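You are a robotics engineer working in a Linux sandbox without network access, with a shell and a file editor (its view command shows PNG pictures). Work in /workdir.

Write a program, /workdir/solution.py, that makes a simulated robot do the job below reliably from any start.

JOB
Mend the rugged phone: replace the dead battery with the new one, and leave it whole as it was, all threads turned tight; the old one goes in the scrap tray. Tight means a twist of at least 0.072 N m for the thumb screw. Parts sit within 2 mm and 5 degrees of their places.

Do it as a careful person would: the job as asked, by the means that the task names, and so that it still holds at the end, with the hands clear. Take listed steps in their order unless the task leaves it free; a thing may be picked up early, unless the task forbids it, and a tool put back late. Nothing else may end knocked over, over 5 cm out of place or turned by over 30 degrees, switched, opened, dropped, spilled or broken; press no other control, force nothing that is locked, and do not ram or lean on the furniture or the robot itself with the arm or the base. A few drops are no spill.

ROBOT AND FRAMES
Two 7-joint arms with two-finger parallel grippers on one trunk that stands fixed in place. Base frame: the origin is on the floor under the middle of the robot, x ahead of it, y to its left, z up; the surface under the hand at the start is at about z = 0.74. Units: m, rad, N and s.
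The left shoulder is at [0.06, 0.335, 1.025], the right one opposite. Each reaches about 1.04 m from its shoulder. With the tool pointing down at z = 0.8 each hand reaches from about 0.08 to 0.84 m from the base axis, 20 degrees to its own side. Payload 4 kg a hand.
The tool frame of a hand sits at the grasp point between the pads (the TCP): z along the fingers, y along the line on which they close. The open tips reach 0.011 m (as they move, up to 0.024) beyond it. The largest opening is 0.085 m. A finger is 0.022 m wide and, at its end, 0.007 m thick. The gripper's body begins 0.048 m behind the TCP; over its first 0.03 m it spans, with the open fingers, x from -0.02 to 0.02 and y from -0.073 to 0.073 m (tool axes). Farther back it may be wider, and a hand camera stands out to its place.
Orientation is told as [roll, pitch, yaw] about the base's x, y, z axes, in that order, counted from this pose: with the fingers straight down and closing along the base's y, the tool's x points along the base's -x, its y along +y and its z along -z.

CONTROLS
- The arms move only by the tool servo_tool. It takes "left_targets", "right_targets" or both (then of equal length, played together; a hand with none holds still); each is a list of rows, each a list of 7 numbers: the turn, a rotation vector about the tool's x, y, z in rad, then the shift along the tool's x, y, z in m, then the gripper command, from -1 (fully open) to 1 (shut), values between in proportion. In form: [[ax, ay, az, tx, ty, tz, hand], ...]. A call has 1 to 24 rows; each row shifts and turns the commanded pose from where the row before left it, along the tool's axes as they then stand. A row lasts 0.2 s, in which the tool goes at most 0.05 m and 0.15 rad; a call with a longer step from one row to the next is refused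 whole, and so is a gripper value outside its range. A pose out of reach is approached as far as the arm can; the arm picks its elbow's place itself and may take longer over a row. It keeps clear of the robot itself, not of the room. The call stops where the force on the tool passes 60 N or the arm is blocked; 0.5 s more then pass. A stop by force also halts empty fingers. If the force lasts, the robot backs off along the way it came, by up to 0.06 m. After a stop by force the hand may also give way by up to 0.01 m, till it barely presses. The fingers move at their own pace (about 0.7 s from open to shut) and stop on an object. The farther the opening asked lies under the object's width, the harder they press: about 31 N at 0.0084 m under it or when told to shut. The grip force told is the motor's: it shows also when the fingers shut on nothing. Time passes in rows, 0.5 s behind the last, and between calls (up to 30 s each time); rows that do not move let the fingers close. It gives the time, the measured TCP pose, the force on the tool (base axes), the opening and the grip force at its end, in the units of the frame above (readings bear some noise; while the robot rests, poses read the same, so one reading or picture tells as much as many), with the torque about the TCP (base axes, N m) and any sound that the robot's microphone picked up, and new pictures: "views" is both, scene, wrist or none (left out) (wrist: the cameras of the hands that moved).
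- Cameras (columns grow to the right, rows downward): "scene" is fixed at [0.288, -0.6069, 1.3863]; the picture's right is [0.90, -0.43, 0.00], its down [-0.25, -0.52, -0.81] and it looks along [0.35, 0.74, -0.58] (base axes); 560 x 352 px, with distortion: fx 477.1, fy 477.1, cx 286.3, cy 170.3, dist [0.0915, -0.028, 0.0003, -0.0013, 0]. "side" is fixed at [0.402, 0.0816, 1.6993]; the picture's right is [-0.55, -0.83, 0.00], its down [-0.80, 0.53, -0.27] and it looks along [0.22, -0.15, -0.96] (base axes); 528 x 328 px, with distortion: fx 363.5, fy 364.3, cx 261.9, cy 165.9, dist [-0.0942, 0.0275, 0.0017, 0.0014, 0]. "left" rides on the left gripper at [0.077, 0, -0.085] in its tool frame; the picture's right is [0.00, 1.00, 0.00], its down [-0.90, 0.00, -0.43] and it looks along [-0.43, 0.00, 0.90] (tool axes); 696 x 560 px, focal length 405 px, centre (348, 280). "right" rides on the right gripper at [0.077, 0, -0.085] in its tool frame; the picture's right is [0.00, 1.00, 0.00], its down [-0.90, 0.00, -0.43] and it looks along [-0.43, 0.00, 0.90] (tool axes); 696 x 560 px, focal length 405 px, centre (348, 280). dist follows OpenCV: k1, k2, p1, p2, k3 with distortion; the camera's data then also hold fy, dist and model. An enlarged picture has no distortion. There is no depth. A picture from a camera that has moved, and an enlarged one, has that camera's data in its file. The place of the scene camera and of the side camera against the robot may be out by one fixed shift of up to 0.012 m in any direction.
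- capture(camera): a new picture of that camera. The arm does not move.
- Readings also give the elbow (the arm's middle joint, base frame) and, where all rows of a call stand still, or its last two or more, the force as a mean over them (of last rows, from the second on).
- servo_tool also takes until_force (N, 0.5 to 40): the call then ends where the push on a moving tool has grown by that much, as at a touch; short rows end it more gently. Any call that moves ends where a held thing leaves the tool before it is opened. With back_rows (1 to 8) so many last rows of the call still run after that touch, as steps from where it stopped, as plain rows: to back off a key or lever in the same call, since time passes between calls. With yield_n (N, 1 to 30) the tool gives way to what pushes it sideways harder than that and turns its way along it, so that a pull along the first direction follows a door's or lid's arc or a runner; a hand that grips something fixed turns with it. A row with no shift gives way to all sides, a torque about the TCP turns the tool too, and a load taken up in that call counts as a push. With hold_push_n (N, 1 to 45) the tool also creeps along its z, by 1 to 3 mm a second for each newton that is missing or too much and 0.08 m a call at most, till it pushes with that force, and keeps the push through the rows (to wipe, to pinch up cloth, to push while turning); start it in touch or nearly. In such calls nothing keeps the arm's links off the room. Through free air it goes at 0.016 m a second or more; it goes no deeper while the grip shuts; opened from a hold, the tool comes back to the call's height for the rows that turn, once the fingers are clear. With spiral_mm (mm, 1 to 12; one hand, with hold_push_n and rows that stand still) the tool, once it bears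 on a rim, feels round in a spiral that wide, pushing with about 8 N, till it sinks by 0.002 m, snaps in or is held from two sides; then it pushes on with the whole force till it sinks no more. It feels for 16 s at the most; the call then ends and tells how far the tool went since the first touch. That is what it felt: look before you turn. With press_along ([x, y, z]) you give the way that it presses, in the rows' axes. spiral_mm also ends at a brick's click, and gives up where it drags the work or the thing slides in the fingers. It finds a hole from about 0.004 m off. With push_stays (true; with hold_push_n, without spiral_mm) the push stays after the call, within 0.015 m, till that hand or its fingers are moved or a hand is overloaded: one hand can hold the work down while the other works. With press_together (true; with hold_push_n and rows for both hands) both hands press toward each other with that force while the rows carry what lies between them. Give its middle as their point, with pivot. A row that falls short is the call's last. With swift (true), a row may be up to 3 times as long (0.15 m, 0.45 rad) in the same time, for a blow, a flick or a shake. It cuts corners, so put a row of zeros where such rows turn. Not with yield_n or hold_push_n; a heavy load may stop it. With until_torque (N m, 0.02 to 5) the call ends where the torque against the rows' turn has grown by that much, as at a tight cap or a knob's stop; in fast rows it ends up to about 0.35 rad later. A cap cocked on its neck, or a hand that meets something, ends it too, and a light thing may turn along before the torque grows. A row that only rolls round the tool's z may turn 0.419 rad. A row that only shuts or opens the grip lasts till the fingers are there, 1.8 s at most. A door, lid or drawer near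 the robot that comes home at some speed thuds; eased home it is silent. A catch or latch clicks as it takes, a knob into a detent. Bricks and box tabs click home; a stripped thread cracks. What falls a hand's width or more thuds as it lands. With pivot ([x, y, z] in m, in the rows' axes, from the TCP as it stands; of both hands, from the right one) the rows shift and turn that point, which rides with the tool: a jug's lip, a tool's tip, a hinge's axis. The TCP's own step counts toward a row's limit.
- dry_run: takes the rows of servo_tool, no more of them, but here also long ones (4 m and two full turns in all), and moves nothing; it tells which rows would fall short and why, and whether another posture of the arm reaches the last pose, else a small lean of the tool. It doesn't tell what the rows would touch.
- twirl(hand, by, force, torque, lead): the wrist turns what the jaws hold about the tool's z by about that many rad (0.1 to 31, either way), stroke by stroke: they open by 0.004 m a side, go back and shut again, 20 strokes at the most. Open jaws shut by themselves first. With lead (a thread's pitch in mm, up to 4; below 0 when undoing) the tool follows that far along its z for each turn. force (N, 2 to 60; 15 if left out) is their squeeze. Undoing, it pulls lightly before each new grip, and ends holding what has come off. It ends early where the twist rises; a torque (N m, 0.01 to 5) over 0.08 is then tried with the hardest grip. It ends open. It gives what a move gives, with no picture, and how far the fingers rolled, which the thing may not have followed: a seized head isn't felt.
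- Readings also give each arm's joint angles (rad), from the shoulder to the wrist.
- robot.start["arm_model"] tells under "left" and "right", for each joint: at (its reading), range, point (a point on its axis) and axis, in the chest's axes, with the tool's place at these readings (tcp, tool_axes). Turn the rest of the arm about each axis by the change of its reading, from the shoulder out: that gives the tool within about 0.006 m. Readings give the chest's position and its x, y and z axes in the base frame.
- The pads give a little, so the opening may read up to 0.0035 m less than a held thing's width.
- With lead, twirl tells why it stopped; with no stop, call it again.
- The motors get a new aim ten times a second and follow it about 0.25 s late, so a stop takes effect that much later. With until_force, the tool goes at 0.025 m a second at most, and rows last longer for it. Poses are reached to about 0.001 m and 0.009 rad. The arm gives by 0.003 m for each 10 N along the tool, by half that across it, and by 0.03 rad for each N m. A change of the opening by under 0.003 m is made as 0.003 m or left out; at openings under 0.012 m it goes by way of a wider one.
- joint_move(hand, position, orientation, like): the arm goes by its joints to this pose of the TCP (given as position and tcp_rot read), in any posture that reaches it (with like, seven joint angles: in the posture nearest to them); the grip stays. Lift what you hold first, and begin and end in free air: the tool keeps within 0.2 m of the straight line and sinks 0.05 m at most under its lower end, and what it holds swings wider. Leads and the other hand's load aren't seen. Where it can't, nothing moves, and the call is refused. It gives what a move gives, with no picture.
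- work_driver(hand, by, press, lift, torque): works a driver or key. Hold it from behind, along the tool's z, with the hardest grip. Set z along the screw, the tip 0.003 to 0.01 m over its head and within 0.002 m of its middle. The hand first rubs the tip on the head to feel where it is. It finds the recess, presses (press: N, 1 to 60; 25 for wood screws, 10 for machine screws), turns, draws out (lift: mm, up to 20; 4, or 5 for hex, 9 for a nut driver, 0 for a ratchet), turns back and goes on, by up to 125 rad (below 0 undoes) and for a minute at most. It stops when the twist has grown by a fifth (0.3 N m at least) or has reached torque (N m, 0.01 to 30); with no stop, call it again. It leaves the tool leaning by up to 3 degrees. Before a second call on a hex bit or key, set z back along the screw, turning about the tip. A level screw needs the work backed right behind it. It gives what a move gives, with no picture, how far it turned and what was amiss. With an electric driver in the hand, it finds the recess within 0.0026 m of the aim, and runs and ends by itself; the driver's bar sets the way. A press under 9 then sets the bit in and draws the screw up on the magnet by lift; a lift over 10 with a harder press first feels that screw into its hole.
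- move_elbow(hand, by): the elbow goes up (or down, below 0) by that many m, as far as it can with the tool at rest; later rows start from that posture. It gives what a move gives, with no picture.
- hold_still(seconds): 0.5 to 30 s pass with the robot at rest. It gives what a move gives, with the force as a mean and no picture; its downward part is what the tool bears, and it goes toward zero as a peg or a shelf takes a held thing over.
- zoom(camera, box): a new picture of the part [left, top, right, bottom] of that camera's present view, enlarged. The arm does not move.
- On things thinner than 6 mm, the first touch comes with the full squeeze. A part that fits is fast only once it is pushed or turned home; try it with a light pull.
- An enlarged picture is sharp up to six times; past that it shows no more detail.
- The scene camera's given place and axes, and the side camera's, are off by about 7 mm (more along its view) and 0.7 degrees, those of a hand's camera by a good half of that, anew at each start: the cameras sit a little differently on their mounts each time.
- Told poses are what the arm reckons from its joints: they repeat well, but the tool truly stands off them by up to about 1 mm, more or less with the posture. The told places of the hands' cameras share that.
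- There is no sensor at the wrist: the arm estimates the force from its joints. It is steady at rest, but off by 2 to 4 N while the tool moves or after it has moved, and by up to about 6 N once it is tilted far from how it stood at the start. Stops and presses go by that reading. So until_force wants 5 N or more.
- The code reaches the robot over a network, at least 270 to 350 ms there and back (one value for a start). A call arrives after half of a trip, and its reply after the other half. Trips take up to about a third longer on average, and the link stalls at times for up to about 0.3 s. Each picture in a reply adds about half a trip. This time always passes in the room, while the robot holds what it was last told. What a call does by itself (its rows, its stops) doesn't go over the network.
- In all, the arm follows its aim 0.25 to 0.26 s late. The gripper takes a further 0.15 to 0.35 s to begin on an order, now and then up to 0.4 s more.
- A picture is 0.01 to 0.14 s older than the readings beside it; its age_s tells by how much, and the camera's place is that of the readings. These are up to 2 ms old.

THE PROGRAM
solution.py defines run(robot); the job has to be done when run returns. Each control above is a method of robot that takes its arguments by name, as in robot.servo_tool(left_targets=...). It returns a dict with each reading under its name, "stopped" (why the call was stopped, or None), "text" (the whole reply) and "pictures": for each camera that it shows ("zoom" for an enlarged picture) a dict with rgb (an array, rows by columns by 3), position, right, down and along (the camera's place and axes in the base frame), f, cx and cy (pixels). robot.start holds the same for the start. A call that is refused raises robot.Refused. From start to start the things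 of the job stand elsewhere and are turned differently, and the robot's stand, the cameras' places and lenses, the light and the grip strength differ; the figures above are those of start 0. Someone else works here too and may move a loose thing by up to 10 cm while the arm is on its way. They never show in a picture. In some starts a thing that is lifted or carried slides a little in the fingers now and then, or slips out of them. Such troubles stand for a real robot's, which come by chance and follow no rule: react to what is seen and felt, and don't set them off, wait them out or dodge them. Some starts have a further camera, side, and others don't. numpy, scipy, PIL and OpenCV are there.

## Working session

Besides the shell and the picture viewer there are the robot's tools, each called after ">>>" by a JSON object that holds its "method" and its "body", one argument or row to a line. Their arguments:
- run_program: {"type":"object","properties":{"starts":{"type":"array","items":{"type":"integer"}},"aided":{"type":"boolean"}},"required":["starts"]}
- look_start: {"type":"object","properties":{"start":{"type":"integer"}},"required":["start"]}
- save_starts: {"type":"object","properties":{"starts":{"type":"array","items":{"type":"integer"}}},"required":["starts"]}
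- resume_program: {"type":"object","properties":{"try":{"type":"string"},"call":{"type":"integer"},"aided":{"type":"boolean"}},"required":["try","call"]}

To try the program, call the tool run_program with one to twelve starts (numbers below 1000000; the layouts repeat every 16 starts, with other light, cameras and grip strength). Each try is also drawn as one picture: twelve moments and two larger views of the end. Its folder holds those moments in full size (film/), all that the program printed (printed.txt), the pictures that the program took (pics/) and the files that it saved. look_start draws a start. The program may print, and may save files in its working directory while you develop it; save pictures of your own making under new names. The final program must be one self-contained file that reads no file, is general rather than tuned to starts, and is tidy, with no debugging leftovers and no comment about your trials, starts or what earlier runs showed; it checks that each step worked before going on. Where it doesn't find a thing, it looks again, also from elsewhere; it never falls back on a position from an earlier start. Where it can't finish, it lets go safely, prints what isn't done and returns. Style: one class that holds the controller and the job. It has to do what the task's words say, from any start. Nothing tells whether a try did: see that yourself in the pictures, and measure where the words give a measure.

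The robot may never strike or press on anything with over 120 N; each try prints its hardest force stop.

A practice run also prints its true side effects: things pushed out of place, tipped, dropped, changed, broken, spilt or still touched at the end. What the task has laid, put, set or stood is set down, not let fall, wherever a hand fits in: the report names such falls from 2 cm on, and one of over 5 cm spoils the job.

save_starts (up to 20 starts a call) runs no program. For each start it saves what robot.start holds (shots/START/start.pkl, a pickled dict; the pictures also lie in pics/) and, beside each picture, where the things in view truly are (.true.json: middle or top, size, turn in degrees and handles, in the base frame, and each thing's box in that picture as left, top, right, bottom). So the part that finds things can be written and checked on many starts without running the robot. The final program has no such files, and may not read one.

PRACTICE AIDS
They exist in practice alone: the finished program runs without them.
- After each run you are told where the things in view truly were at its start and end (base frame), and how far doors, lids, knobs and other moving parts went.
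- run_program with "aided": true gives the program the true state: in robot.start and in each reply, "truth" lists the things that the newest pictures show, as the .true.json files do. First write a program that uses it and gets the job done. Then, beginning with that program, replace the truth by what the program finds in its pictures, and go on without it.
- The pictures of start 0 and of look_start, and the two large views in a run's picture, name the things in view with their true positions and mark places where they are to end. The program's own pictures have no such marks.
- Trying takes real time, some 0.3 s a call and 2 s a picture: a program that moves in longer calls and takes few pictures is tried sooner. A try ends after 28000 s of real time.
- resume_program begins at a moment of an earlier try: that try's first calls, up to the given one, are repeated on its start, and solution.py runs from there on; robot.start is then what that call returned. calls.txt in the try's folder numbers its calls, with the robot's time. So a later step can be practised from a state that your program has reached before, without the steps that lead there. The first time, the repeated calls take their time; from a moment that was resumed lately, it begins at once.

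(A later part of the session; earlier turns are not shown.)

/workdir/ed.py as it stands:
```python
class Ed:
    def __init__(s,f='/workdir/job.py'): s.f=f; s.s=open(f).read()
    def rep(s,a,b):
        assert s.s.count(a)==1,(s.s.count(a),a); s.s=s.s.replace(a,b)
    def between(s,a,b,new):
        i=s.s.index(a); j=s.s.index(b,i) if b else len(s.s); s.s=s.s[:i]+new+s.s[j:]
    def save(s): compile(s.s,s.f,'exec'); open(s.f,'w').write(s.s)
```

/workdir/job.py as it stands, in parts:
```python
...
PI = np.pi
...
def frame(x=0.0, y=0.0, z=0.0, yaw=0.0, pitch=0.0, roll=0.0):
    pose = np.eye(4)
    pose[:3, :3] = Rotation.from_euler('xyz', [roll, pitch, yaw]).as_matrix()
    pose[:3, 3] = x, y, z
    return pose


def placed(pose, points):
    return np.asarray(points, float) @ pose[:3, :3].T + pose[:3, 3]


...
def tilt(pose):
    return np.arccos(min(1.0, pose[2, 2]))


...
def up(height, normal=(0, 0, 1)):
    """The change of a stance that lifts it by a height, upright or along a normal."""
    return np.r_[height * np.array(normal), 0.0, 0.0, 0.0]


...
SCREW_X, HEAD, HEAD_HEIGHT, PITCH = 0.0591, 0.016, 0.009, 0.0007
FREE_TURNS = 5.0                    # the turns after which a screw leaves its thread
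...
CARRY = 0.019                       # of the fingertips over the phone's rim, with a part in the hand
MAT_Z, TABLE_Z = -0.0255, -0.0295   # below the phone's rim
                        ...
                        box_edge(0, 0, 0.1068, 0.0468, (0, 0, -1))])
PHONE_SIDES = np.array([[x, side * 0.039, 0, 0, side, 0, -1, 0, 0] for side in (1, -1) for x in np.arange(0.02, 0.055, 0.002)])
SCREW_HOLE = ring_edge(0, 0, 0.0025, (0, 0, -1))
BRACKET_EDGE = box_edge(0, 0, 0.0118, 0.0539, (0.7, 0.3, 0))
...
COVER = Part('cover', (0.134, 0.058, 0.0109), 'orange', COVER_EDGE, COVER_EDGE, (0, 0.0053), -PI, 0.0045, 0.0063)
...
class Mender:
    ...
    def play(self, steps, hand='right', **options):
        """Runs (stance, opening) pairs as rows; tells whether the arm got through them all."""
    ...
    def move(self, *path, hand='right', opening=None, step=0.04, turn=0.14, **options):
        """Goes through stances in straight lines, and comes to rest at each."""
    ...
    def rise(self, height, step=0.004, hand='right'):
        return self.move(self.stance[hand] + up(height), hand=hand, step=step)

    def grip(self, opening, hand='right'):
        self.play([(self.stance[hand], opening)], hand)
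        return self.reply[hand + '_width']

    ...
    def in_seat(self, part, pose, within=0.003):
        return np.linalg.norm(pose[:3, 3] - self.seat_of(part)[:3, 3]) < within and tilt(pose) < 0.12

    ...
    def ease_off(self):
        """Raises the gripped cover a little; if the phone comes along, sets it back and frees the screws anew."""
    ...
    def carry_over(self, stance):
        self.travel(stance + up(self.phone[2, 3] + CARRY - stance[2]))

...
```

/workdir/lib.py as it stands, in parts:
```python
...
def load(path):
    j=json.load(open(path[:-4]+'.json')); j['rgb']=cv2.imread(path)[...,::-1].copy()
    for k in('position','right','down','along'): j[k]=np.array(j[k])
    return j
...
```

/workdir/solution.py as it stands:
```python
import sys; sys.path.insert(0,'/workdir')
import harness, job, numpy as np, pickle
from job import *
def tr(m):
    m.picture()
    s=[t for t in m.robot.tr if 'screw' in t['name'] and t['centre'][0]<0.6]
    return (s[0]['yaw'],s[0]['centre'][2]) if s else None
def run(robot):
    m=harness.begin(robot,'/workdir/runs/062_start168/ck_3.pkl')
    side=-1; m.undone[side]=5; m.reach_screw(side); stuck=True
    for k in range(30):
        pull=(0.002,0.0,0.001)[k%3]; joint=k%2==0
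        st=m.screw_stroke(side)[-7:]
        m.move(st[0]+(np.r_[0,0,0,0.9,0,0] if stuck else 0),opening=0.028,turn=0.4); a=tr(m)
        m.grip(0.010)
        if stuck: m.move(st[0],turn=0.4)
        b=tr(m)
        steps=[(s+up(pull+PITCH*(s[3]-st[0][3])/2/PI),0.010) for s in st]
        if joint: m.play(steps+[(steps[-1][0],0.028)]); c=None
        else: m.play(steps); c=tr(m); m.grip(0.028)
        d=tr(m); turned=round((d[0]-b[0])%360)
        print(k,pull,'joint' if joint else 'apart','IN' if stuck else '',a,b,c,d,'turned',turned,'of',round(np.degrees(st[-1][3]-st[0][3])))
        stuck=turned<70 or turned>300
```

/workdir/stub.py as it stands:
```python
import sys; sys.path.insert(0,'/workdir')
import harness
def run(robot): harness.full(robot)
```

```bash
cd /workdir && python3 - <<'E'
import json,glob
f=sorted(glob.glob('shots/0/**/*.true.json',recursive=True))
print(f)
for t in json.load(open(f[0])) if isinstance(json.load(open(f[0])),list) else json.load(open(f[0])).get('things'): print({k:v for k,v in t.items() if k!='box'})
E
sed -n 600,640p runs/062_start162/log.txt | cut -c1-200
```

```text
['shots/0/pics/000_left.true.json', 'shots/0/pics/000_right.true.json', 'shots/0/pics/000_scene.true.json', 'shots/0/pics/000_side.true.json']
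{'name': 'new battery', 'centre': [0.683, -0.166, 0.747], 'size': [0.045, 0.054, 0.007], 'yaw': -86.0, 'tilt': 0, 'foot_top_z': [0.744, 0.751]}
{'name': 'back cover', 'centre': [0.669, -0.02, 0.769], 'size': [0.058, 0.134, 0.011], 'yaw': -90.0, 'tilt': 0, 'foot_top_z': [0.764, 0.775]}
{'name': 'thumb screw', 'centre': [0.61, -0.02, 0.775], 'size': [0.016, 0.016, 0.018], 'yaw': -90.0, 'tilt': 0, 'foot_top_z': [0.766, 0.784]}
{'name': 'thumb screw', 'centre': [0.728, -0.02, 0.775], 'size': [0.016, 0.016, 0.018], 'yaw': -90.0, 'tilt': 0, 'foot_top_z': [0.766, 0.784]}
{'name': 'fix scrap', 'top': [0.516, -0.033, 0.744], 'size': [0.124, 0.104], 'yaw': -90.0}
{'name': 'scrap tray', 'centre': [0.516, -0.033, 0.755], 'size': [0.13, 0.11, 0.03], 'yaw': -90.0, 'tilt': 0, 'foot_top_z': [0.74, 0.77]}
{'name': 'rugged phone', 'centre': [0.678, -0.02, 0.762], 'size': [0.078, 0.166, 0.02], 'yaw': -90.0, 'tilt': 0, 'foot_top_z': [0.752, 0.771]}
      [249] capture
    measure_phone(-3.1416) = view
  >fetch(cover)
  >find(cover)
  >measure(cover, (0.4922,-0.1546,0.7510)y4.2t0.0)
      [250] r9  t=647.9 p=[0.4858, -0.1535, 0.8142] e=[-1.   1.4 -1.8] r=[-0.002, 0.005, -3.072] F=[0.2, -0.5, -0.5] Tz=0.21 w=0.0852 g=0.0   
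      [251] capture
    measure(cover, (0.4922,-0.1546,0.7510)y4.2t0.0) = (0.4918,-0.1545,0.7510)y4.3t0.0
    find(cover) = (0.4918,-0.1545,0.7510)y4.3t0.0
  >take(cover, (0.4918,-0.1545,0.7510)y4.3t0.0, -3.1416)
      [252] r6  t=650.6 p=[0.4909, -0.1538, 0.7914] e=[-0.4  0.7 -1.1] r=[0.0, 0.024, -3.072] F=[0.6, -0.6, -1.3] Tz=0.06 w=0.0672 g=0.0   
      [253] r5 {'until_force': 8} t=652.5 p=[0.4911, -0.1541, 0.7739] e=[-0.2  0.4 -1.2] r=[0.0, 0.024, -3.072] F=[-0.3, -1.5, -0.3] Tz=0.16 w=0.0672 g=0.0   
      [254] r15 {'until_force': 6} t=655.9 p=[0.4918, -0.1544, 0.7571] e=[0.4 0.1 8.9] r=[0.0, 0.024, -3.072] F=[-0.2, -0.7, -0.4] Tz=0.13 w=0.0672 g=0.8  row 13 (right hand): FORCE; the commanded pos
    touch([ 0.4918 -0.1545  0.7331], [0. 0. 1.]) = -0.0000
      [255] r6  t=658.0 p=[0.4917, -0.1539, 0.7652] e=[ 0.5  0.6 -0.5] r=[0.0, 0.026, -3.074] F=[0.7, -1.6, -1.2] Tz=-0.01 w=0.0672 g=0.2   
      [256] r1  t=660.2 p=[0.4919, -0.154, 0.7663] e=[0.7 0.5 0.6] r=[0.0, 0.026, -3.072] F=[0.2, -1.5, 1.7] Tz=-0.01 w=0.0579 g=43.1   
  >lift(cover, (0.4918,-0.1545,0.7510)y4.3t0.0, (0.0000,0.0000,0.0000)y-180.0t)
  >load_offset()
      [257] capture
    load_offset() = -0.0002
      [258] r6  t=662.8 p=[0.4913, -0.1541, 0.7739] e=[0.  0.4 0.2] r=[0.0, 0.026, -3.074] F=[-1.0, -0.2, -1.0] Tz=0.12 w=0.0579 g=43.5   
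    take(cover, (0.4918,-0.1545,0.7510)y4.3t0.0, -3.1416) = True
  >insert(cover)
      [259] r12  t=665.4 p=[0.662, 0.0215, 0.8135] e=[-7.8 -8.6  1. ] r=[-0.005, 0.019, -3.14] F=[0.6, -0.3, -0.8] Tz=-0.02 w=0.0468 g=0.0  row 9 (right hand): the held thing left the tool; the comman
  >lose_load()
!!! Trouble: the cover slipped out of the fingers.
  >let_go()
  >release()
      [260] r1  t=666.5 p=[0.662, 0.0219, 0.8136] e=[0.  0.4 0.1] r=[-0.005, 0.019, -3.138] F=[1.0, -0.4, -2.1] Tz=0.09 w=0.0552 g=0.1   
      [261] r5  t=668.3 p=[0.6617, 0.0218, 0.8258] e=[-0.3  0.4  0.3] r=[-0.005, 0.019, -3.138] F=[0.9, -0.4, -1.9] Tz=-0.06 w=0.0552 g=0.1   
  >install(cover)
  >find(cover)
  >seek(cover, [0.6625 0.0216    nan])
  >free_phone()
  >measure(cover, (0.6697,0.0301,0.7748)y0.1t0.0)
      [262] r6  t=670.4 p=[0.6635, 0.0294, 0.84] e=[ 0.  -0.2  0.2] r=[0.0, 0.001, -3.14] F=[0.1, -0.7, -2.0] Tz=0.04 w=0.0852 g=0.0   
      [263] capture
    match(view, cover, (0.6697,0.0301,0.7748)y0.1t0.0) = [(0.6634,0.0239,0.7724)y-0.2t0.0, 0.2086] cpu0.3
    spot(view, cover, [0.6697 0.0301 0.7748], 0.0500, 0.7748) = [[0.6693, (0.6347,0.0051,0.7748)y-6.0t0.0], [0.1537, (0.5667,0.0131,0.7748)y-6.0t0.0], [0.0779, (0.7007,0.0191,0.7748)y30.0t0.0]] cpu0.5
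    match(view, cover, (0.6347,0.0051,0.7748)y-6.0t0.0) = [(0.6334,0.0055,0.7776)y-5.3t4.0, 0.9417] cpu0.6
    recognise(view, cover, (0.6697,0.0301,0.7748)y0.1t0.0, 0.0500) = (0.6334,0.0055,0.7776)y-5.3t4.0 cpu1.4
```

View /workdir/v.png

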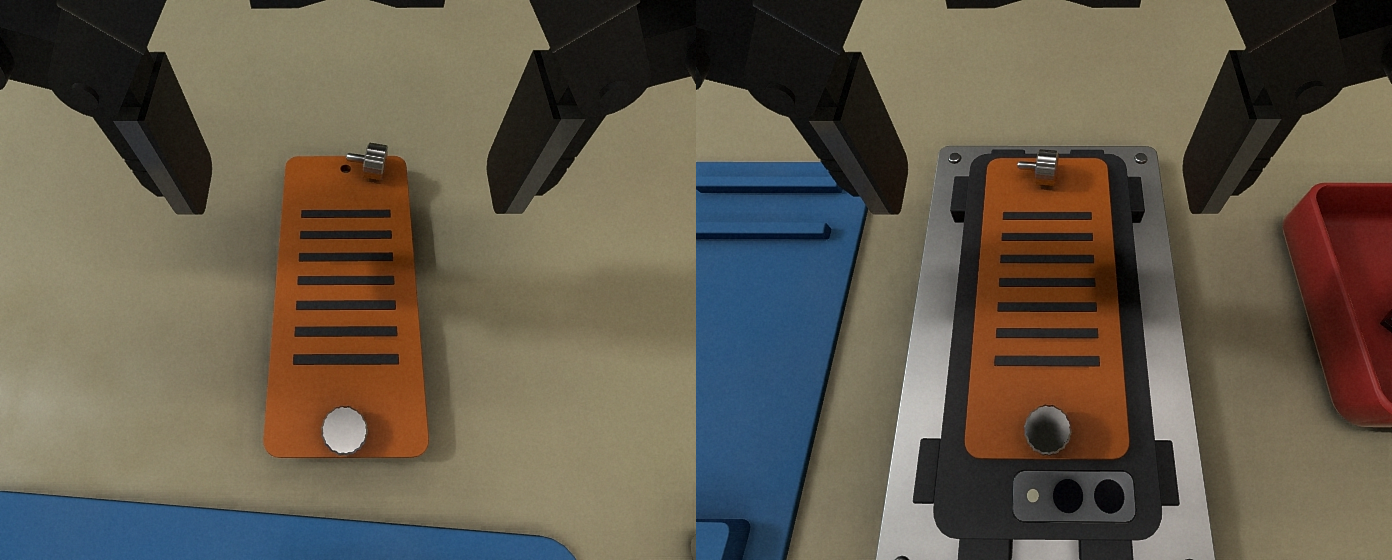

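```bash
cd /workdir && cp job.py job_v6.py && grep -n "CARRY" job.py && python3 - <<'E'
from ed import Ed
e=Ed()
e.rep("CARRY = 0.019                       # of the fingertips over the phone's rim, with a part in the hand",
      "CARRY = 0.008                       # of a carried part's underside over the phone's rim")
e.rep('''    def travel(self, goal, opening=None, exact=True):
        """Takes the right hand to a stance by a way that clears the things on the table."""
        clear = self.phone[2, 3] + (CARRY if self.load else 0.035)
        here = self.stance['right']
        path = [here + up(max(0, clear - here[2])), goal + up(max(0, clear - goal[2])), goal]
''','''    def headroom(self, stance):
        """How far a stance lies above the height at which the hand and its load clear the things on the table."""
        if not self.load:
            return stance[2] - self.phone[2, 3] - 0.035
        corners = [(x, y, -1) for x in (-0.5, 0.5) for y in (-0.5, 0.5)] * np.array(self.load.size)
        return placed(frame(*stance) @ self.held, corners)[:, 2].min() - self.phone[2, 3] - CARRY

    def travel(self, goal, opening=None, exact=True):
        """Takes the right hand to a stance by a way that clears the things on the table."""
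        path = [stance + up(max(0, -self.headroom(stance))) for stance in (self.stance['right'], goal)] + [goal]
''')
e.rep('''        if part is COVER and self.in_seat(part, pose):
            self.ease_off()
        elif tilt(pose) > 0.12''','''        if part is COVER and self.in_seat(part, pose):
            return self.ease_off()
        if tilt(pose) > 0.12''')
e.rep("self.rise(max(0.0, self.phone[2, 3] + CARRY - self.stance['right'][2]), 0.01)",
      "self.rise(max(0.0, -self.headroom(self.stance['right'])), 0.01)")
e.rep("self.travel(stance + up(self.phone[2, 3] + CARRY - stance[2]))","self.travel(stance + up(-self.headroom(stance)))")
e.rep('''        point = [*tray[:2, 3], self.phone[2, 3] + CARRY]
''','''        point = [*tray[:2, 3], self.phone[2, 3] + 0.019]
''')
e.rep('''        dip = part.size[1] / 2 * abs(np.sin(stance[4]))
        self.travel(stance + up(max(0.0, dip - 0.007)))
        stance[2] = floor + part.size[2] - self.held[2, 3] + dip
        self.move(stance + up(0.02))
''','''        self.carry_over(stance)
        stance[2] += MAT_Z - CARRY - self.headroom(stance)
        self.move(stance + up(0.02))
''')
e.between("        end = self.undone[side] + (stances[-1][3] - start) / (2 * PI)","        return through\n",
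'''        push = 0.001 if angle < 0 and self.undone[side] > FREE_TURNS - 1.5 else 0.0     # starts the thread
        through = self.play([(stance + up(PITCH * (stance[3] - start) / (2 * PI) - push), squeeze)
                             for stance in stances[not push:]], **options)
        self.undone[side] += (self.stance['right'][3] - start) / (2 * PI)
        self.grip(0.028)
''')
e.save()
E
grep -n "def scrap_battery" -A26 job.py; grep -n "def turn_screw" -A26 job.py
```

```text
154:CARRY = 0.019                       # of the fingertips over the phone's rim, with a part in the hand
500:        clear = self.phone[2, 3] + (CARRY if self.load else 0.035)
735:            self.rise(max(0.0, self.phone[2, 3] + CARRY - self.stance['right'][2]), 0.01)
793:        self.travel(stance + up(self.phone[2, 3] + CARRY - stance[2]))
1002:        point = [*tray[:2, 3], self.phone[2, 3] + CARRY]
992:    def scrap_battery(self):
993-        """Sets the dead battery down in the scrap tray."""
994-        part, floor = DEAD_BATTERY, self.phone[2, 3] + MAT_Z
995-        self.free_phone()
996-        tray = self.find_area(TRAY, floor + TRAY.size[2] / 2)
997-        if self.in_seat(part, self.places[part.name]):
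998-            self.measure_phone(part.turn)
999-        elif self.scrapped(tray):
1000-            return
1001-        self.fetch(part)
1002-        point = [*tray[:2, 3], self.phone[2, 3] + 0.019]
1003-        square = within_reach(point, nearest_angle(heading(tray), self.stance['right'][3], PI / 2))
1004-        stance = square if abs(square[4]) < 0.1 else within_reach(point, bearing(point) - PI)
1005-        self.carry_over(stance)
1006-        stance[2] += MAT_Z - CARRY - self.headroom(stance)
1007-        self.move(stance + up(0.02))
1008-        if self.touch(stance[:3]) > 0.012:
1009-            raise Trouble('the dead battery met something above the floor of the tray')
1010-        self.release()
1011-        if not self.scrapped(tray):
1012-            raise Trouble('the dead battery is not in the tray')
1013-
1014-    def install(self, part):
1015-        """Puts a part in its place in the phone, and presses a clip till it snaps."""
1016-        if not self.on_phone(self.place_of(part)):
1017-            self.measure_phone(part.turn)
1018-        elif part.name in CLIPS and self.in_seat(part, self.places[part.name]):
891:    def turn_screw(self, side, goal, squeeze=0.010, **options):
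892-        """One stroke toward a count of turns undone; tells whether the hand got through it."""
893-        angle = 2 * PI * (goal - self.undone[side])
894-        stances = self.screw_stroke(side)[::1 if angle > 0 else -1]
895-        while len(stances) > 2 and abs(stances[-1][3] - stances[1][3]) > abs(angle):
896-            stances.pop(0)
897-        start, here = stances[0][3], self.stance['right'][3]
898-        back = sorted((stance for stance in self.screw_stroke(side) if min(here, start) < stance[3] < max(here, start)),
899-                      key=lambda stance: abs(stance[3] - here))
900-        back = back[::2 if stances[0][4] else 1] + [stances[0]] * 2
901-        self.play([(stance, 0.028) for stance in back] + [(stances[0], squeeze)], swift=True)
902-        if abs(self.reply['right_width'] - HEAD) > 0.003:
903-            raise Trouble('the fingers missed a screw')
904-        push = 0.001 if angle < 0 and self.undone[side] > FREE_TURNS - 1.5 else 0.0     # starts the thread
905-        through = self.play([(stance + up(PITCH * (stance[3] - start) / (2 * PI) - push), squeeze)
906-                             for stance in stances[not push:]], **options)
907-        self.undone[side] += (self.stance['right'][3] - start) / (2 * PI)
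908-        self.grip(0.028)
909-        return through
910-
911-    def run_screw(self, side, goal):
912-        way = np.sign(goal - self.undone[side])
913-        self.reach_screw(side)
914-        while way * (goal - self.undone[side]) > 0:
915-            if not self.turn_screw(side, goal):
916-                raise Trouble('a screw could not be turned')
917-
```

```bash
cd /workdir && grep -c "has slid" runs/0{39,44,48,51,62}_start*/log.txt | grep -v ":0" | tr '\n' ' '; echo; for f in $(grep -l "has slid" runs/0{48,51,62}_start*/log.txt); do echo $f; grep -A14 -B2 "has slid" $f | grep "load_offset() =\|has slid\|touch(.*=" | cut -c1-110 | tr '\n' '|'; echo; done; cat runs/062_start162/printed.txt | tail -5
```

```text
runs/044_start19/log.txt:1 runs/044_start22/log.txt:1 runs/044_start29/log.txt:1 runs/048_start128/log.txt:1 runs/062_start164/log.txt:1 runs/062_start174/log.txt:1 
runs/048_start128/log.txt
    load_offset() = -0.0009|!!! Trouble: the bracket has slid in the fingers.|    touch([ 0.688  -0.2271  0.7448]) = 0.0013|
runs/062_start164/log.txt
    load_offset() = -0.0014|!!! Trouble: the bracket has slid in the fingers.|    touch([ 0.6777 -0.3017  0.7446]) = 0.0027|
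runs/062_start174/log.txt
    load_offset() = -0.0013|!!! Trouble: the connector has slid in the fingers.|    touch([ 0.6571 -0.2817  0.7474]) = 0.0021|
990.3 Trouble: a screw does not stand in the cover.
1000.8 Trouble: a screw does not stand in the cover.
1011.4 Trouble: a screw does not stand in the cover.
1021.9 Trouble: a screw does not stand in the cover.
FAILED tighten the near screw
```

```bash
cd /workdir && python3 - <<'E'
from ed import Ed
e=Ed()
e.rep('''PHONE_SIDES = np.array([[x, side * 0.039, 0, 0, side, 0, -1, 0, 0] for side in (1, -1) for x in np.arange(0.02, 0.055, 0.002)])''',
'''PHONE_SIDES = np.array([[x, side * 0.039, 0, 0, side, 0, -1, 0, 0]
                        for side in (1, -1) for x in np.arange(0.02, 0.055, 0.002)])''')
e.rep('''        stance[2] += MAT_Z - CARRY - self.headroom(stance)
''','''        stance[2] += MAT_Z - CARRY - self.headroom(stance)      # its lowest corner on the tray's floor
''')
e.save()
import re,ast
s=open('job.py').read()
names=set(re.findall(r'^([A-Za-z_][A-Za-z_0-9, ]*) =',s,re.M))
for grp in names:
    for n in grp.split(', '):
        if len(re.findall(r'\b'+n+r'\b',s))<2: print('unused',n)
for n in re.findall(r'def (\w+)',s):
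    if len(re.findall(r'\b'+n+r'\b',s))<2: print('unused def',n)
E
awk 'length>120{print FILENAME": "FNR": "length}' job.py; cp job.py solution.py
```

```text
unused def __init__
job.py: 117: 122
job.py: 188: 121
job.py: 476: 124
job.py: 694: 124
job.py: 697: 129
job.py: 818: 124
job.py: 860: 121
job.py: 880: 123
```

>>> {"method": "run_program", "body": {
  "starts": [176,180]
}}

```text
start 176: the program ran to its end; ended at 1021 s after 390 calls; force stops 0; side effects: none; picture: runs/066_start176/film.png
truly, at the start (base frame, m): new battery middle [0.683, -0.166, 0.747], turned -86.0 degrees; back cover middle [0.669, -0.02, 0.769], turned -90.0 degrees; thumb screw middle [0.61, -0.02, 0.775], turned -90.0 degrees; thumb screw middle [0.728, -0.02, 0.775], turned -90.0 degrees; fix scrap top [0.516, -0.033, 0.744], turned -90.0 degrees; scrap tray middle [0.516, -0.033, 0.755], turned -90.0 degrees; rugged phone middle [0.678, -0.02, 0.762], turned -90.0 degrees
truly, at the end (base frame, m): new battery middle [0.661, -0.02, 0.76], turned -90.0 degrees; back cover middle [0.669, -0.02, 0.769], turned -90.0 degrees; thumb screw middle [0.61, -0.02, 0.775], turned -3.0 degrees; thumb screw middle [0.728, -0.02, 0.775], turned -18.0 degrees; dead battery middle [0.529, -0.03, 0.747], turned -117.0 degrees; fix scrap top [0.516, -0.033, 0.744], turned -90.0 degrees; scrap tray middle [0.516, -0.033, 0.755], turned -90.0 degrees; rugged phone middle [0.678, -0.02, 0.762], turned -90.0 degrees
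Trouble: the dead battery slipped out of the fingers.
The phone is mended.

start 180: the program ran to its end; ended at 1075 s after 415 calls; force stops 0; side effects: none; picture: runs/066_start180/film.png
truly, at the start (base frame, m): new battery middle [0.747, -0.286, 0.747], turned -65.0 degrees; back cover middle [0.719, -0.07, 0.769], turned -90.0 degrees; thumb screw middle [0.66, -0.07, 0.775], turned -90.0 degrees; thumb screw middle [0.778, -0.07, 0.775], turned -90.0 degrees; fix scrap top [0.718, 0.12, 0.744], turned -90.0 degrees; scrap tray middle [0.718, 0.12, 0.755], turned -90.0 degrees; rugged phone middle [0.728, -0.07, 0.762], turned -90.0 degrees
truly, at the end (base frame, m): new battery middle [0.711, -0.069, 0.76], turned -90.0 degrees; back cover middle [0.719, -0.069, 0.769], turned -90.0 degrees; thumb screw middle [0.66, -0.069, 0.775], turned 4.0 degrees; thumb screw middle [0.778, -0.069, 0.775], turned 26.0 degrees; dead battery middle [0.727, 0.124, 0.747], turned -145.0 degrees; fix scrap top [0.718, 0.12, 0.744], turned -90.0 degrees; rugged phone middle [0.728, -0.069, 0.762], turned -90.0 degrees
The phone is mended.
```

```bash
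cd /workdir && cp stub.py solution.py
```

```text
(no output)
```

>>> {"method": "run_program", "body": {
  "starts": [177,178,179,181,182,183,184,185,187,189,190,191]
}}

```text
start 177: the program ran to its end; ended at 970 s after 389 calls; force stops 0; side effects: none; picture: runs/067_start177/film.png
truly, at the start (base frame, m): new battery middle [0.627, -0.193, 0.747], turned -125.0 degrees; back cover middle [0.619, -0.02, 0.769], turned -90.0 degrees; thumb screw middle [0.56, -0.02, 0.775], turned -90.0 degrees; thumb screw middle [0.678, -0.02, 0.775], turned -90.0 degrees; fix scrap top [0.618, 0.17, 0.744], turned -90.0 degrees; scrap tray middle [0.618, 0.17, 0.755], turned -90.0 degrees; rugged phone middle [0.628, -0.02, 0.762], turned -90.0 degrees; leaflet middle [0.846, -0.05, 0.873], turned -84.0 degrees
truly, at the end (base frame, m): new battery middle [0.611, -0.02, 0.76], turned -91.0 degrees; back cover middle [0.62, -0.02, 0.769], turned -91.0 degrees; thumb screw middle [0.56, -0.019, 0.775], turned -19.0 degrees; thumb screw middle [0.678, -0.02, 0.775], turned -3.0 degrees; dead battery middle [0.623, 0.172, 0.747], turned -138.0 degrees; fix scrap top [0.618, 0.17, 0.744], turned -90.0 degrees; rugged phone middle [0.628, -0.02, 0.762], turned -91.0 degrees; scrap tray middle [0.618, 0.17, 0.755], turned -90.0 degrees
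548.8 Trouble: the connector does not sit in its place.
ALL DONE

start 178: the program ran to its end; ended at 1139 s after 446 calls; force stops 0; side effects: none; picture: runs/067_start178/film.png
truly, at the start (base frame, m): new battery middle [0.735, -0.181, 0.747], turned -58.0 degrees; back cover middle [0.669, 0.03, 0.769], turned -90.0 degrees; thumb screw middle [0.61, 0.03, 0.775], turned -90.0 degrees; thumb screw middle [0.728, 0.03, 0.775], turned -90.0 degrees; fix scrap top [0.668, 0.22, 0.744], turned -90.0 degrees; rugged phone middle [0.678, 0.03, 0.762], turned -90.0 degrees; scrap tray middle [0.668, 0.22, 0.755], turned -90.0 degrees
truly, at the end (base frame, m): new battery middle [0.662, 0.031, 0.76], turned -90.0 degrees; back cover middle [0.67, 0.031, 0.769], turned -90.0 degrees; thumb screw middle [0.61, 0.03, 0.775], turned -10.0 degrees; thumb screw middle [0.728, 0.031, 0.775], turned -2.0 degrees; dead battery middle [0.676, 0.223, 0.747], turned -138.0 degrees; fix scrap top [0.668, 0.22, 0.744], turned -90.0 degrees; rugged phone middle [0.678, 0.031, 0.762], turned -90.0 degrees; scrap tray middle [0.668, 0.22, 0.755], turned -90.0 degrees
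ALL DONE

start 179: the program ran to its end; ended at 860 s after 339 calls; force stops 0; side effects: none; picture: runs/067_start179/film.png
truly, at the start (base frame, m): new battery middle [0.663, -0.331, 0.747], turned -57.0 degrees; back cover middle [0.619, -0.12, 0.769], turned -90.0 degrees; thumb screw middle [0.56, -0.12, 0.775], turned -90.0 degrees; thumb screw middle [0.678, -0.12, 0.775], turned -90.0 degrees; fix scrap top [0.618, 0.07, 0.744], turned -90.0 degrees; scrap tray middle [0.618, 0.07, 0.755], turned -90.0 degrees; rugged phone middle [0.628, -0.12, 0.762], turned -90.0 degrees
truly, at the end (base frame, m): new battery middle [0.611, -0.12, 0.76], turned -90.0 degrees; back cover middle [0.619, -0.119, 0.769], turned -90.0 degrees; thumb screw middle [0.56, -0.12, 0.775], turned 2.0 degrees; thumb screw middle [0.678, -0.12, 0.775], turned -9.0 degrees; dead battery middle [0.623, 0.07, 0.747], turned -90.0 degrees; fix scrap top [0.618, 0.07, 0.744], turned -90.0 degrees; rugged phone middle [0.628, -0.12, 0.762], turned -90.0 degrees; scrap tray middle [0.618, 0.07, 0.755], turned -90.0 degrees
ALL DONE

start 181: the program ran to its end; ended at 933 s after 368 calls; force stops 0; side effects: none; picture: runs/067_start181/film.png
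truly, at the start (base frame, m): new battery middle [0.652, -0.176, 0.747], turned -78.0 degrees; back cover middle [0.619, -0.02, 0.769], turned -90.0 degrees; thumb screw middle [0.56, -0.02, 0.775], turned -90.0 degrees; thumb screw middle [0.678, -0.02, 0.775], turned -90.0 degrees; fix scrap top [0.618, 0.17, 0.744], turned -90.0 degrees; scrap tray middle [0.618, 0.17, 0.755], turned -90.0 degrees; rugged phone middle [0.628, -0.02, 0.762], turned -90.0 degrees
truly, at the end (base frame, m): new battery middle [0.612, -0.019, 0.76], turned -91.0 degrees; back cover middle [0.62, -0.02, 0.769], turned -91.0 degrees; thumb screw middle [0.56, -0.019, 0.775], turned -8.0 degrees; thumb screw middle [0.678, -0.02, 0.775], turned -4.0 degrees; dead battery middle [0.624, 0.172, 0.747], turned -138.0 degrees; fix scrap top [0.618, 0.17, 0.744], turned -90.0 degrees; rugged phone middle [0.628, -0.02, 0.762], turned -91.0 degrees; scrap tray middle [0.618, 0.17, 0.755], turned -90.0 degrees
476.3 Trouble: the new battery slipped out of the fingers.
ALL DONE

start 182: the program ran to its end; ended at 959 s after 361 calls; force stops 0; side effects: none; picture: runs/067_start182/film.png
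truly, at the start (base frame, m): new battery middle [0.654, -0.189, 0.747], turned -86.0 degrees; back cover middle [0.619, -0.02, 0.769], turned -90.0 degrees; thumb screw middle [0.56, -0.02, 0.775], turned -90.0 degrees; thumb screw middle [0.678, -0.02, 0.775], turned -90.0 degrees; fix scrap top [0.618, 0.17, 0.744], turned -90.0 degrees; scrap tray middle [0.618, 0.17, 0.755], turned -90.0 degrees; rugged phone middle [0.628, -0.02, 0.762], turned -90.0 degrees
truly, at the end (base frame, m): new battery middle [0.611, -0.02, 0.76], turned -90.0 degrees; back cover middle [0.619, -0.02, 0.769], turned -90.0 degrees; thumb screw middle [0.559, -0.02, 0.775], turned -9.0 degrees; thumb screw middle [0.677, -0.02, 0.775], turned 2.0 degrees; dead battery middle [0.624, 0.175, 0.747], turned -138.0 degrees; fix scrap top [0.618, 0.17, 0.744], turned -90.0 degrees; rugged phone middle [0.627, -0.02, 0.762], turned -90.0 degrees; scrap tray middle [0.618, 0.17, 0.755], turned -90.0 degrees
446.1 Trouble: the dead battery slipped out of the fingers.
ALL DONE

start 183: the program ran to its end; ended at 899 s after 349 calls; force stops 0; side effects: none; picture: runs/067_start183/film.png
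truly, at the start (base frame, m): new battery middle [0.595, -0.185, 0.753], turned -121.0 degrees; back cover middle [0.619, -0.02, 0.769], turned -90.0 degrees; thumb screw middle [0.56, -0.02, 0.775], turned -90.0 degrees; thumb screw middle [0.678, -0.02, 0.775], turned -90.0 degrees; fix scrap top [0.618, 0.17, 0.744], turned -90.0 degrees; scrap tray middle [0.618, 0.17, 0.755], turned -90.0 degrees; rugged phone middle [0.628, -0.02, 0.762], turned -90.0 degrees
truly, at the end (base frame, m): new battery middle [0.611, -0.02, 0.76], turned -90.0 degrees; back cover middle [0.619, -0.02, 0.769], turned -90.0 degrees; thumb screw middle [0.56, -0.02, 0.775], turned -7.0 degrees; thumb screw middle [0.678, -0.02, 0.775], turned 12.0 degrees; dead battery middle [0.626, 0.172, 0.747], turned -138.0 degrees; fix scrap top [0.618, 0.17, 0.744], turned -90.0 degrees; rugged phone middle [0.628, -0.02, 0.762], turned -90.0 degrees; scrap tray middle [0.618, 0.17, 0.755], turned -90.0 degrees
ALL DONE

start 184: the program ran to its end; ended at 891 s after 354 calls; force stops 0; side effects: none; picture: runs/067_start184/film.png
truly, at the start (base frame, m): new battery middle [0.589, -0.229, 0.753], turned -102.0 degrees; back cover middle [0.619, -0.07, 0.769], turned -90.0 degrees; thumb screw middle [0.56, -0.07, 0.775], turned -90.0 degrees; thumb screw middle [0.678, -0.07, 0.775], turned -90.0 degrees; fix scrap top [0.618, 0.12, 0.744], turned -90.0 degrees; rugged phone middle [0.628, -0.07, 0.762], turned -90.0 degrees; scrap tray middle [0.618, 0.12, 0.755], turned -90.0 degrees
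truly, at the end (base frame, m): new battery middle [0.611, -0.069, 0.76], turned -90.0 degrees; back cover middle [0.619, -0.07, 0.769], turned -90.0 degrees; thumb screw middle [0.56, -0.069, 0.775], turned -8.0 degrees; thumb screw middle [0.678, -0.07, 0.775], turned 3.0 degrees; dead battery middle [0.624, 0.122, 0.747], turned -90.0 degrees; fix scrap top [0.618, 0.12, 0.744], turned -90.0 degrees; rugged phone middle [0.628, -0.07, 0.762], turned -90.0 degrees; scrap tray middle [0.618, 0.12, 0.755], turned -90.0 degrees
ALL DONE

start 185: the program ran to its end; ended at 1035 s after 405 calls; force stops 0; side effects: none; picture: runs/067_start185/film.png
truly, at the start (base frame, m): new battery middle [0.627, -0.174, 0.747], turned -84.0 degrees; back cover middle [0.619, 0.03, 0.769], turned -90.0 degrees; thumb screw middle [0.56, 0.03, 0.775], turned -90.0 degrees; thumb screw middle [0.678, 0.03, 0.775], turned -90.0 degrees; fix scrap top [0.618, 0.22, 0.744], turned -90.0 degrees; scrap tray middle [0.618, 0.22, 0.755], turned -90.0 degrees; rugged phone middle [0.628, 0.03, 0.762], turned -90.0 degrees
truly, at the end (base frame, m): new battery middle [0.611, 0.029, 0.76], turned -90.0 degrees; back cover middle [0.619, 0.029, 0.769], turned -90.0 degrees; thumb screw middle [0.56, 0.03, 0.775], turned -9.0 degrees; thumb screw middle [0.678, 0.03, 0.775], turned -18.0 degrees; dead battery middle [0.628, 0.222, 0.747], turned -135.0 degrees; fix scrap top [0.618, 0.22, 0.744], turned -90.0 degrees; rugged phone middle [0.628, 0.03, 0.762], turned -90.0 degrees; scrap tray middle [0.618, 0.22, 0.755], turned -90.0 degrees
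ALL DONE

start 187: the program ran to its end; ended at 1055 s after 414 calls; force stops 0; side effects: none; picture: runs/067_start187/film.png
truly, at the start (base frame, m): new battery middle [0.767, -0.273, 0.747], turned -122.0 degrees; back cover middle [0.719, -0.07, 0.769], turned -90.0 degrees; thumb screw middle [0.66, -0.07, 0.775], turned -90.0 degrees; thumb screw middle [0.778, -0.07, 0.775], turned -90.0 degrees; fix scrap top [0.718, 0.12, 0.744], turned -90.0 degrees; scrap tray middle [0.718, 0.12, 0.755], turned -90.0 degrees; rugged phone middle [0.728, -0.07, 0.762], turned -90.0 degrees
truly, at the end (base frame, m): new battery middle [0.71, -0.07, 0.76], turned -90.0 degrees; back cover middle [0.718, -0.069, 0.769], turned -90.0 degrees; thumb screw middle [0.659, -0.069, 0.775], turned -2.0 degrees; thumb screw middle [0.777, -0.07, 0.775], turned 32.0 degrees; dead battery middle [0.729, 0.122, 0.747], turned -146.0 degrees; fix scrap top [0.718, 0.12, 0.744], turned -90.0 degrees; rugged phone middle [0.727, -0.07, 0.762], turned -90.0 degrees
557.4 Trouble: the new battery slipped out of the fingers.
ALL DONE

start 189: the program ran to its end; ended at 1123 s after 437 calls; force stops 0; side effects: none; picture: runs/067_start189/film.png
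truly, at the start (base frame, m): new battery middle [0.677, -0.19, 0.747], turned -76.0 degrees; back cover middle [0.669, -0.02, 0.769], turned -90.0 degrees; thumb screw middle [0.61, -0.02, 0.775], turned -90.0 degrees; thumb screw middle [0.728, -0.02, 0.775], turned -90.0 degrees; fix scrap top [0.668, 0.17, 0.744], turned -90.0 degrees; scrap tray middle [0.668, 0.17, 0.755], turned -90.0 degrees; rugged phone middle [0.678, -0.02, 0.762], turned -90.0 degrees
truly, at the end (base frame, m): new battery middle [0.661, -0.02, 0.76], turned -90.0 degrees; back cover middle [0.669, -0.02, 0.769], turned -90.0 degrees; thumb screw middle [0.61, -0.02, 0.775], turned -6.0 degrees; thumb screw middle [0.728, -0.02, 0.775], turned -22.0 degrees; dead battery middle [0.674, 0.174, 0.747], turned -140.0 degrees; fix scrap top [0.668, 0.17, 0.744], turned -90.0 degrees; rugged phone middle [0.678, -0.02, 0.762], turned -90.0 degrees; scrap tray middle [0.668, 0.17, 0.755], turned -90.0 degrees
562.5 Trouble: the new battery slipped out of the fingers.
598.8 Trouble: the new battery slipped out of the fingers.
ALL DONE

start 190: the program ran to its end; ended at 858 s after 330 calls; force stops 0; side effects: none; picture: runs/067_start190/film.png
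truly, at the start (base frame, m): new battery middle [0.674, -0.215, 0.747], turned -109.0 degrees; back cover middle [0.619, -0.02, 0.769], turned -90.0 degrees; thumb screw middle [0.56, -0.02, 0.775], turned -90.0 degrees; thumb screw middle [0.678, -0.02, 0.775], turned -90.0 degrees; fix scrap top [0.618, 0.17, 0.744], turned -90.0 degrees; scrap tray middle [0.618, 0.17, 0.755], turned -90.0 degrees; rugged phone middle [0.628, -0.02, 0.762], turned -90.0 degrees; leaflet middle [0.849, 0.052, 0.873], turned -87.0 degrees
truly, at the end (base frame, m): new battery middle [0.611, -0.02, 0.76], turned -90.0 degrees; back cover middle [0.619, -0.02, 0.769], turned -90.0 degrees; thumb screw middle [0.56, -0.02, 0.775], turned -5.0 degrees; thumb screw middle [0.678, -0.02, 0.775], turned 15.0 degrees; dead battery middle [0.623, 0.172, 0.747], turned -139.0 degrees; fix scrap top [0.618, 0.17, 0.744], turned -90.0 degrees; rugged phone middle [0.628, -0.02, 0.762], turned -90.0 degrees; scrap tray middle [0.618, 0.17, 0.755], turned -90.0 degrees
ALL DONE

start 191: the program ran to its end; ended at 1110 s after 457 calls; force stops 0; side effects: none; picture: runs/067_start191/film.png
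truly, at the start (base frame, m): new battery middle [0.664, -0.176, 0.747], turned -92.0 degrees; back cover middle [0.669, 0.03, 0.769], turned -90.0 degrees; thumb screw middle [0.61, 0.03, 0.775], turned -90.0 degrees; thumb screw middle [0.728, 0.03, 0.775], turned -90.0 degrees; fix scrap top [0.668, 0.22, 0.744], turned -90.0 degrees; scrap tray middle [0.668, 0.22, 0.755], turned -90.0 degrees; rugged phone middle [0.678, 0.03, 0.762], turned -90.0 degrees
truly, at the end (base frame, m): new battery middle [0.661, 0.03, 0.76], turned -90.0 degrees; back cover middle [0.67, 0.03, 0.769], turned -90.0 degrees; thumb screw middle [0.61, 0.03, 0.775], turned -12.0 degrees; thumb screw middle [0.728, 0.029, 0.775], turned 3.0 degrees; dead battery middle [0.683, 0.217, 0.747], turned -146.0 degrees; fix scrap top [0.668, 0.22, 0.744], turned -90.0 degrees; rugged phone middle [0.678, 0.03, 0.762], turned -90.0 degrees; scrap tray middle [0.668, 0.22, 0.755], turned -90.0 degrees
500.3 Trouble: the dead battery slipped out of the fingers.
634.8 Trouble: the connector has slid in the fingers.
ALL DONE
```

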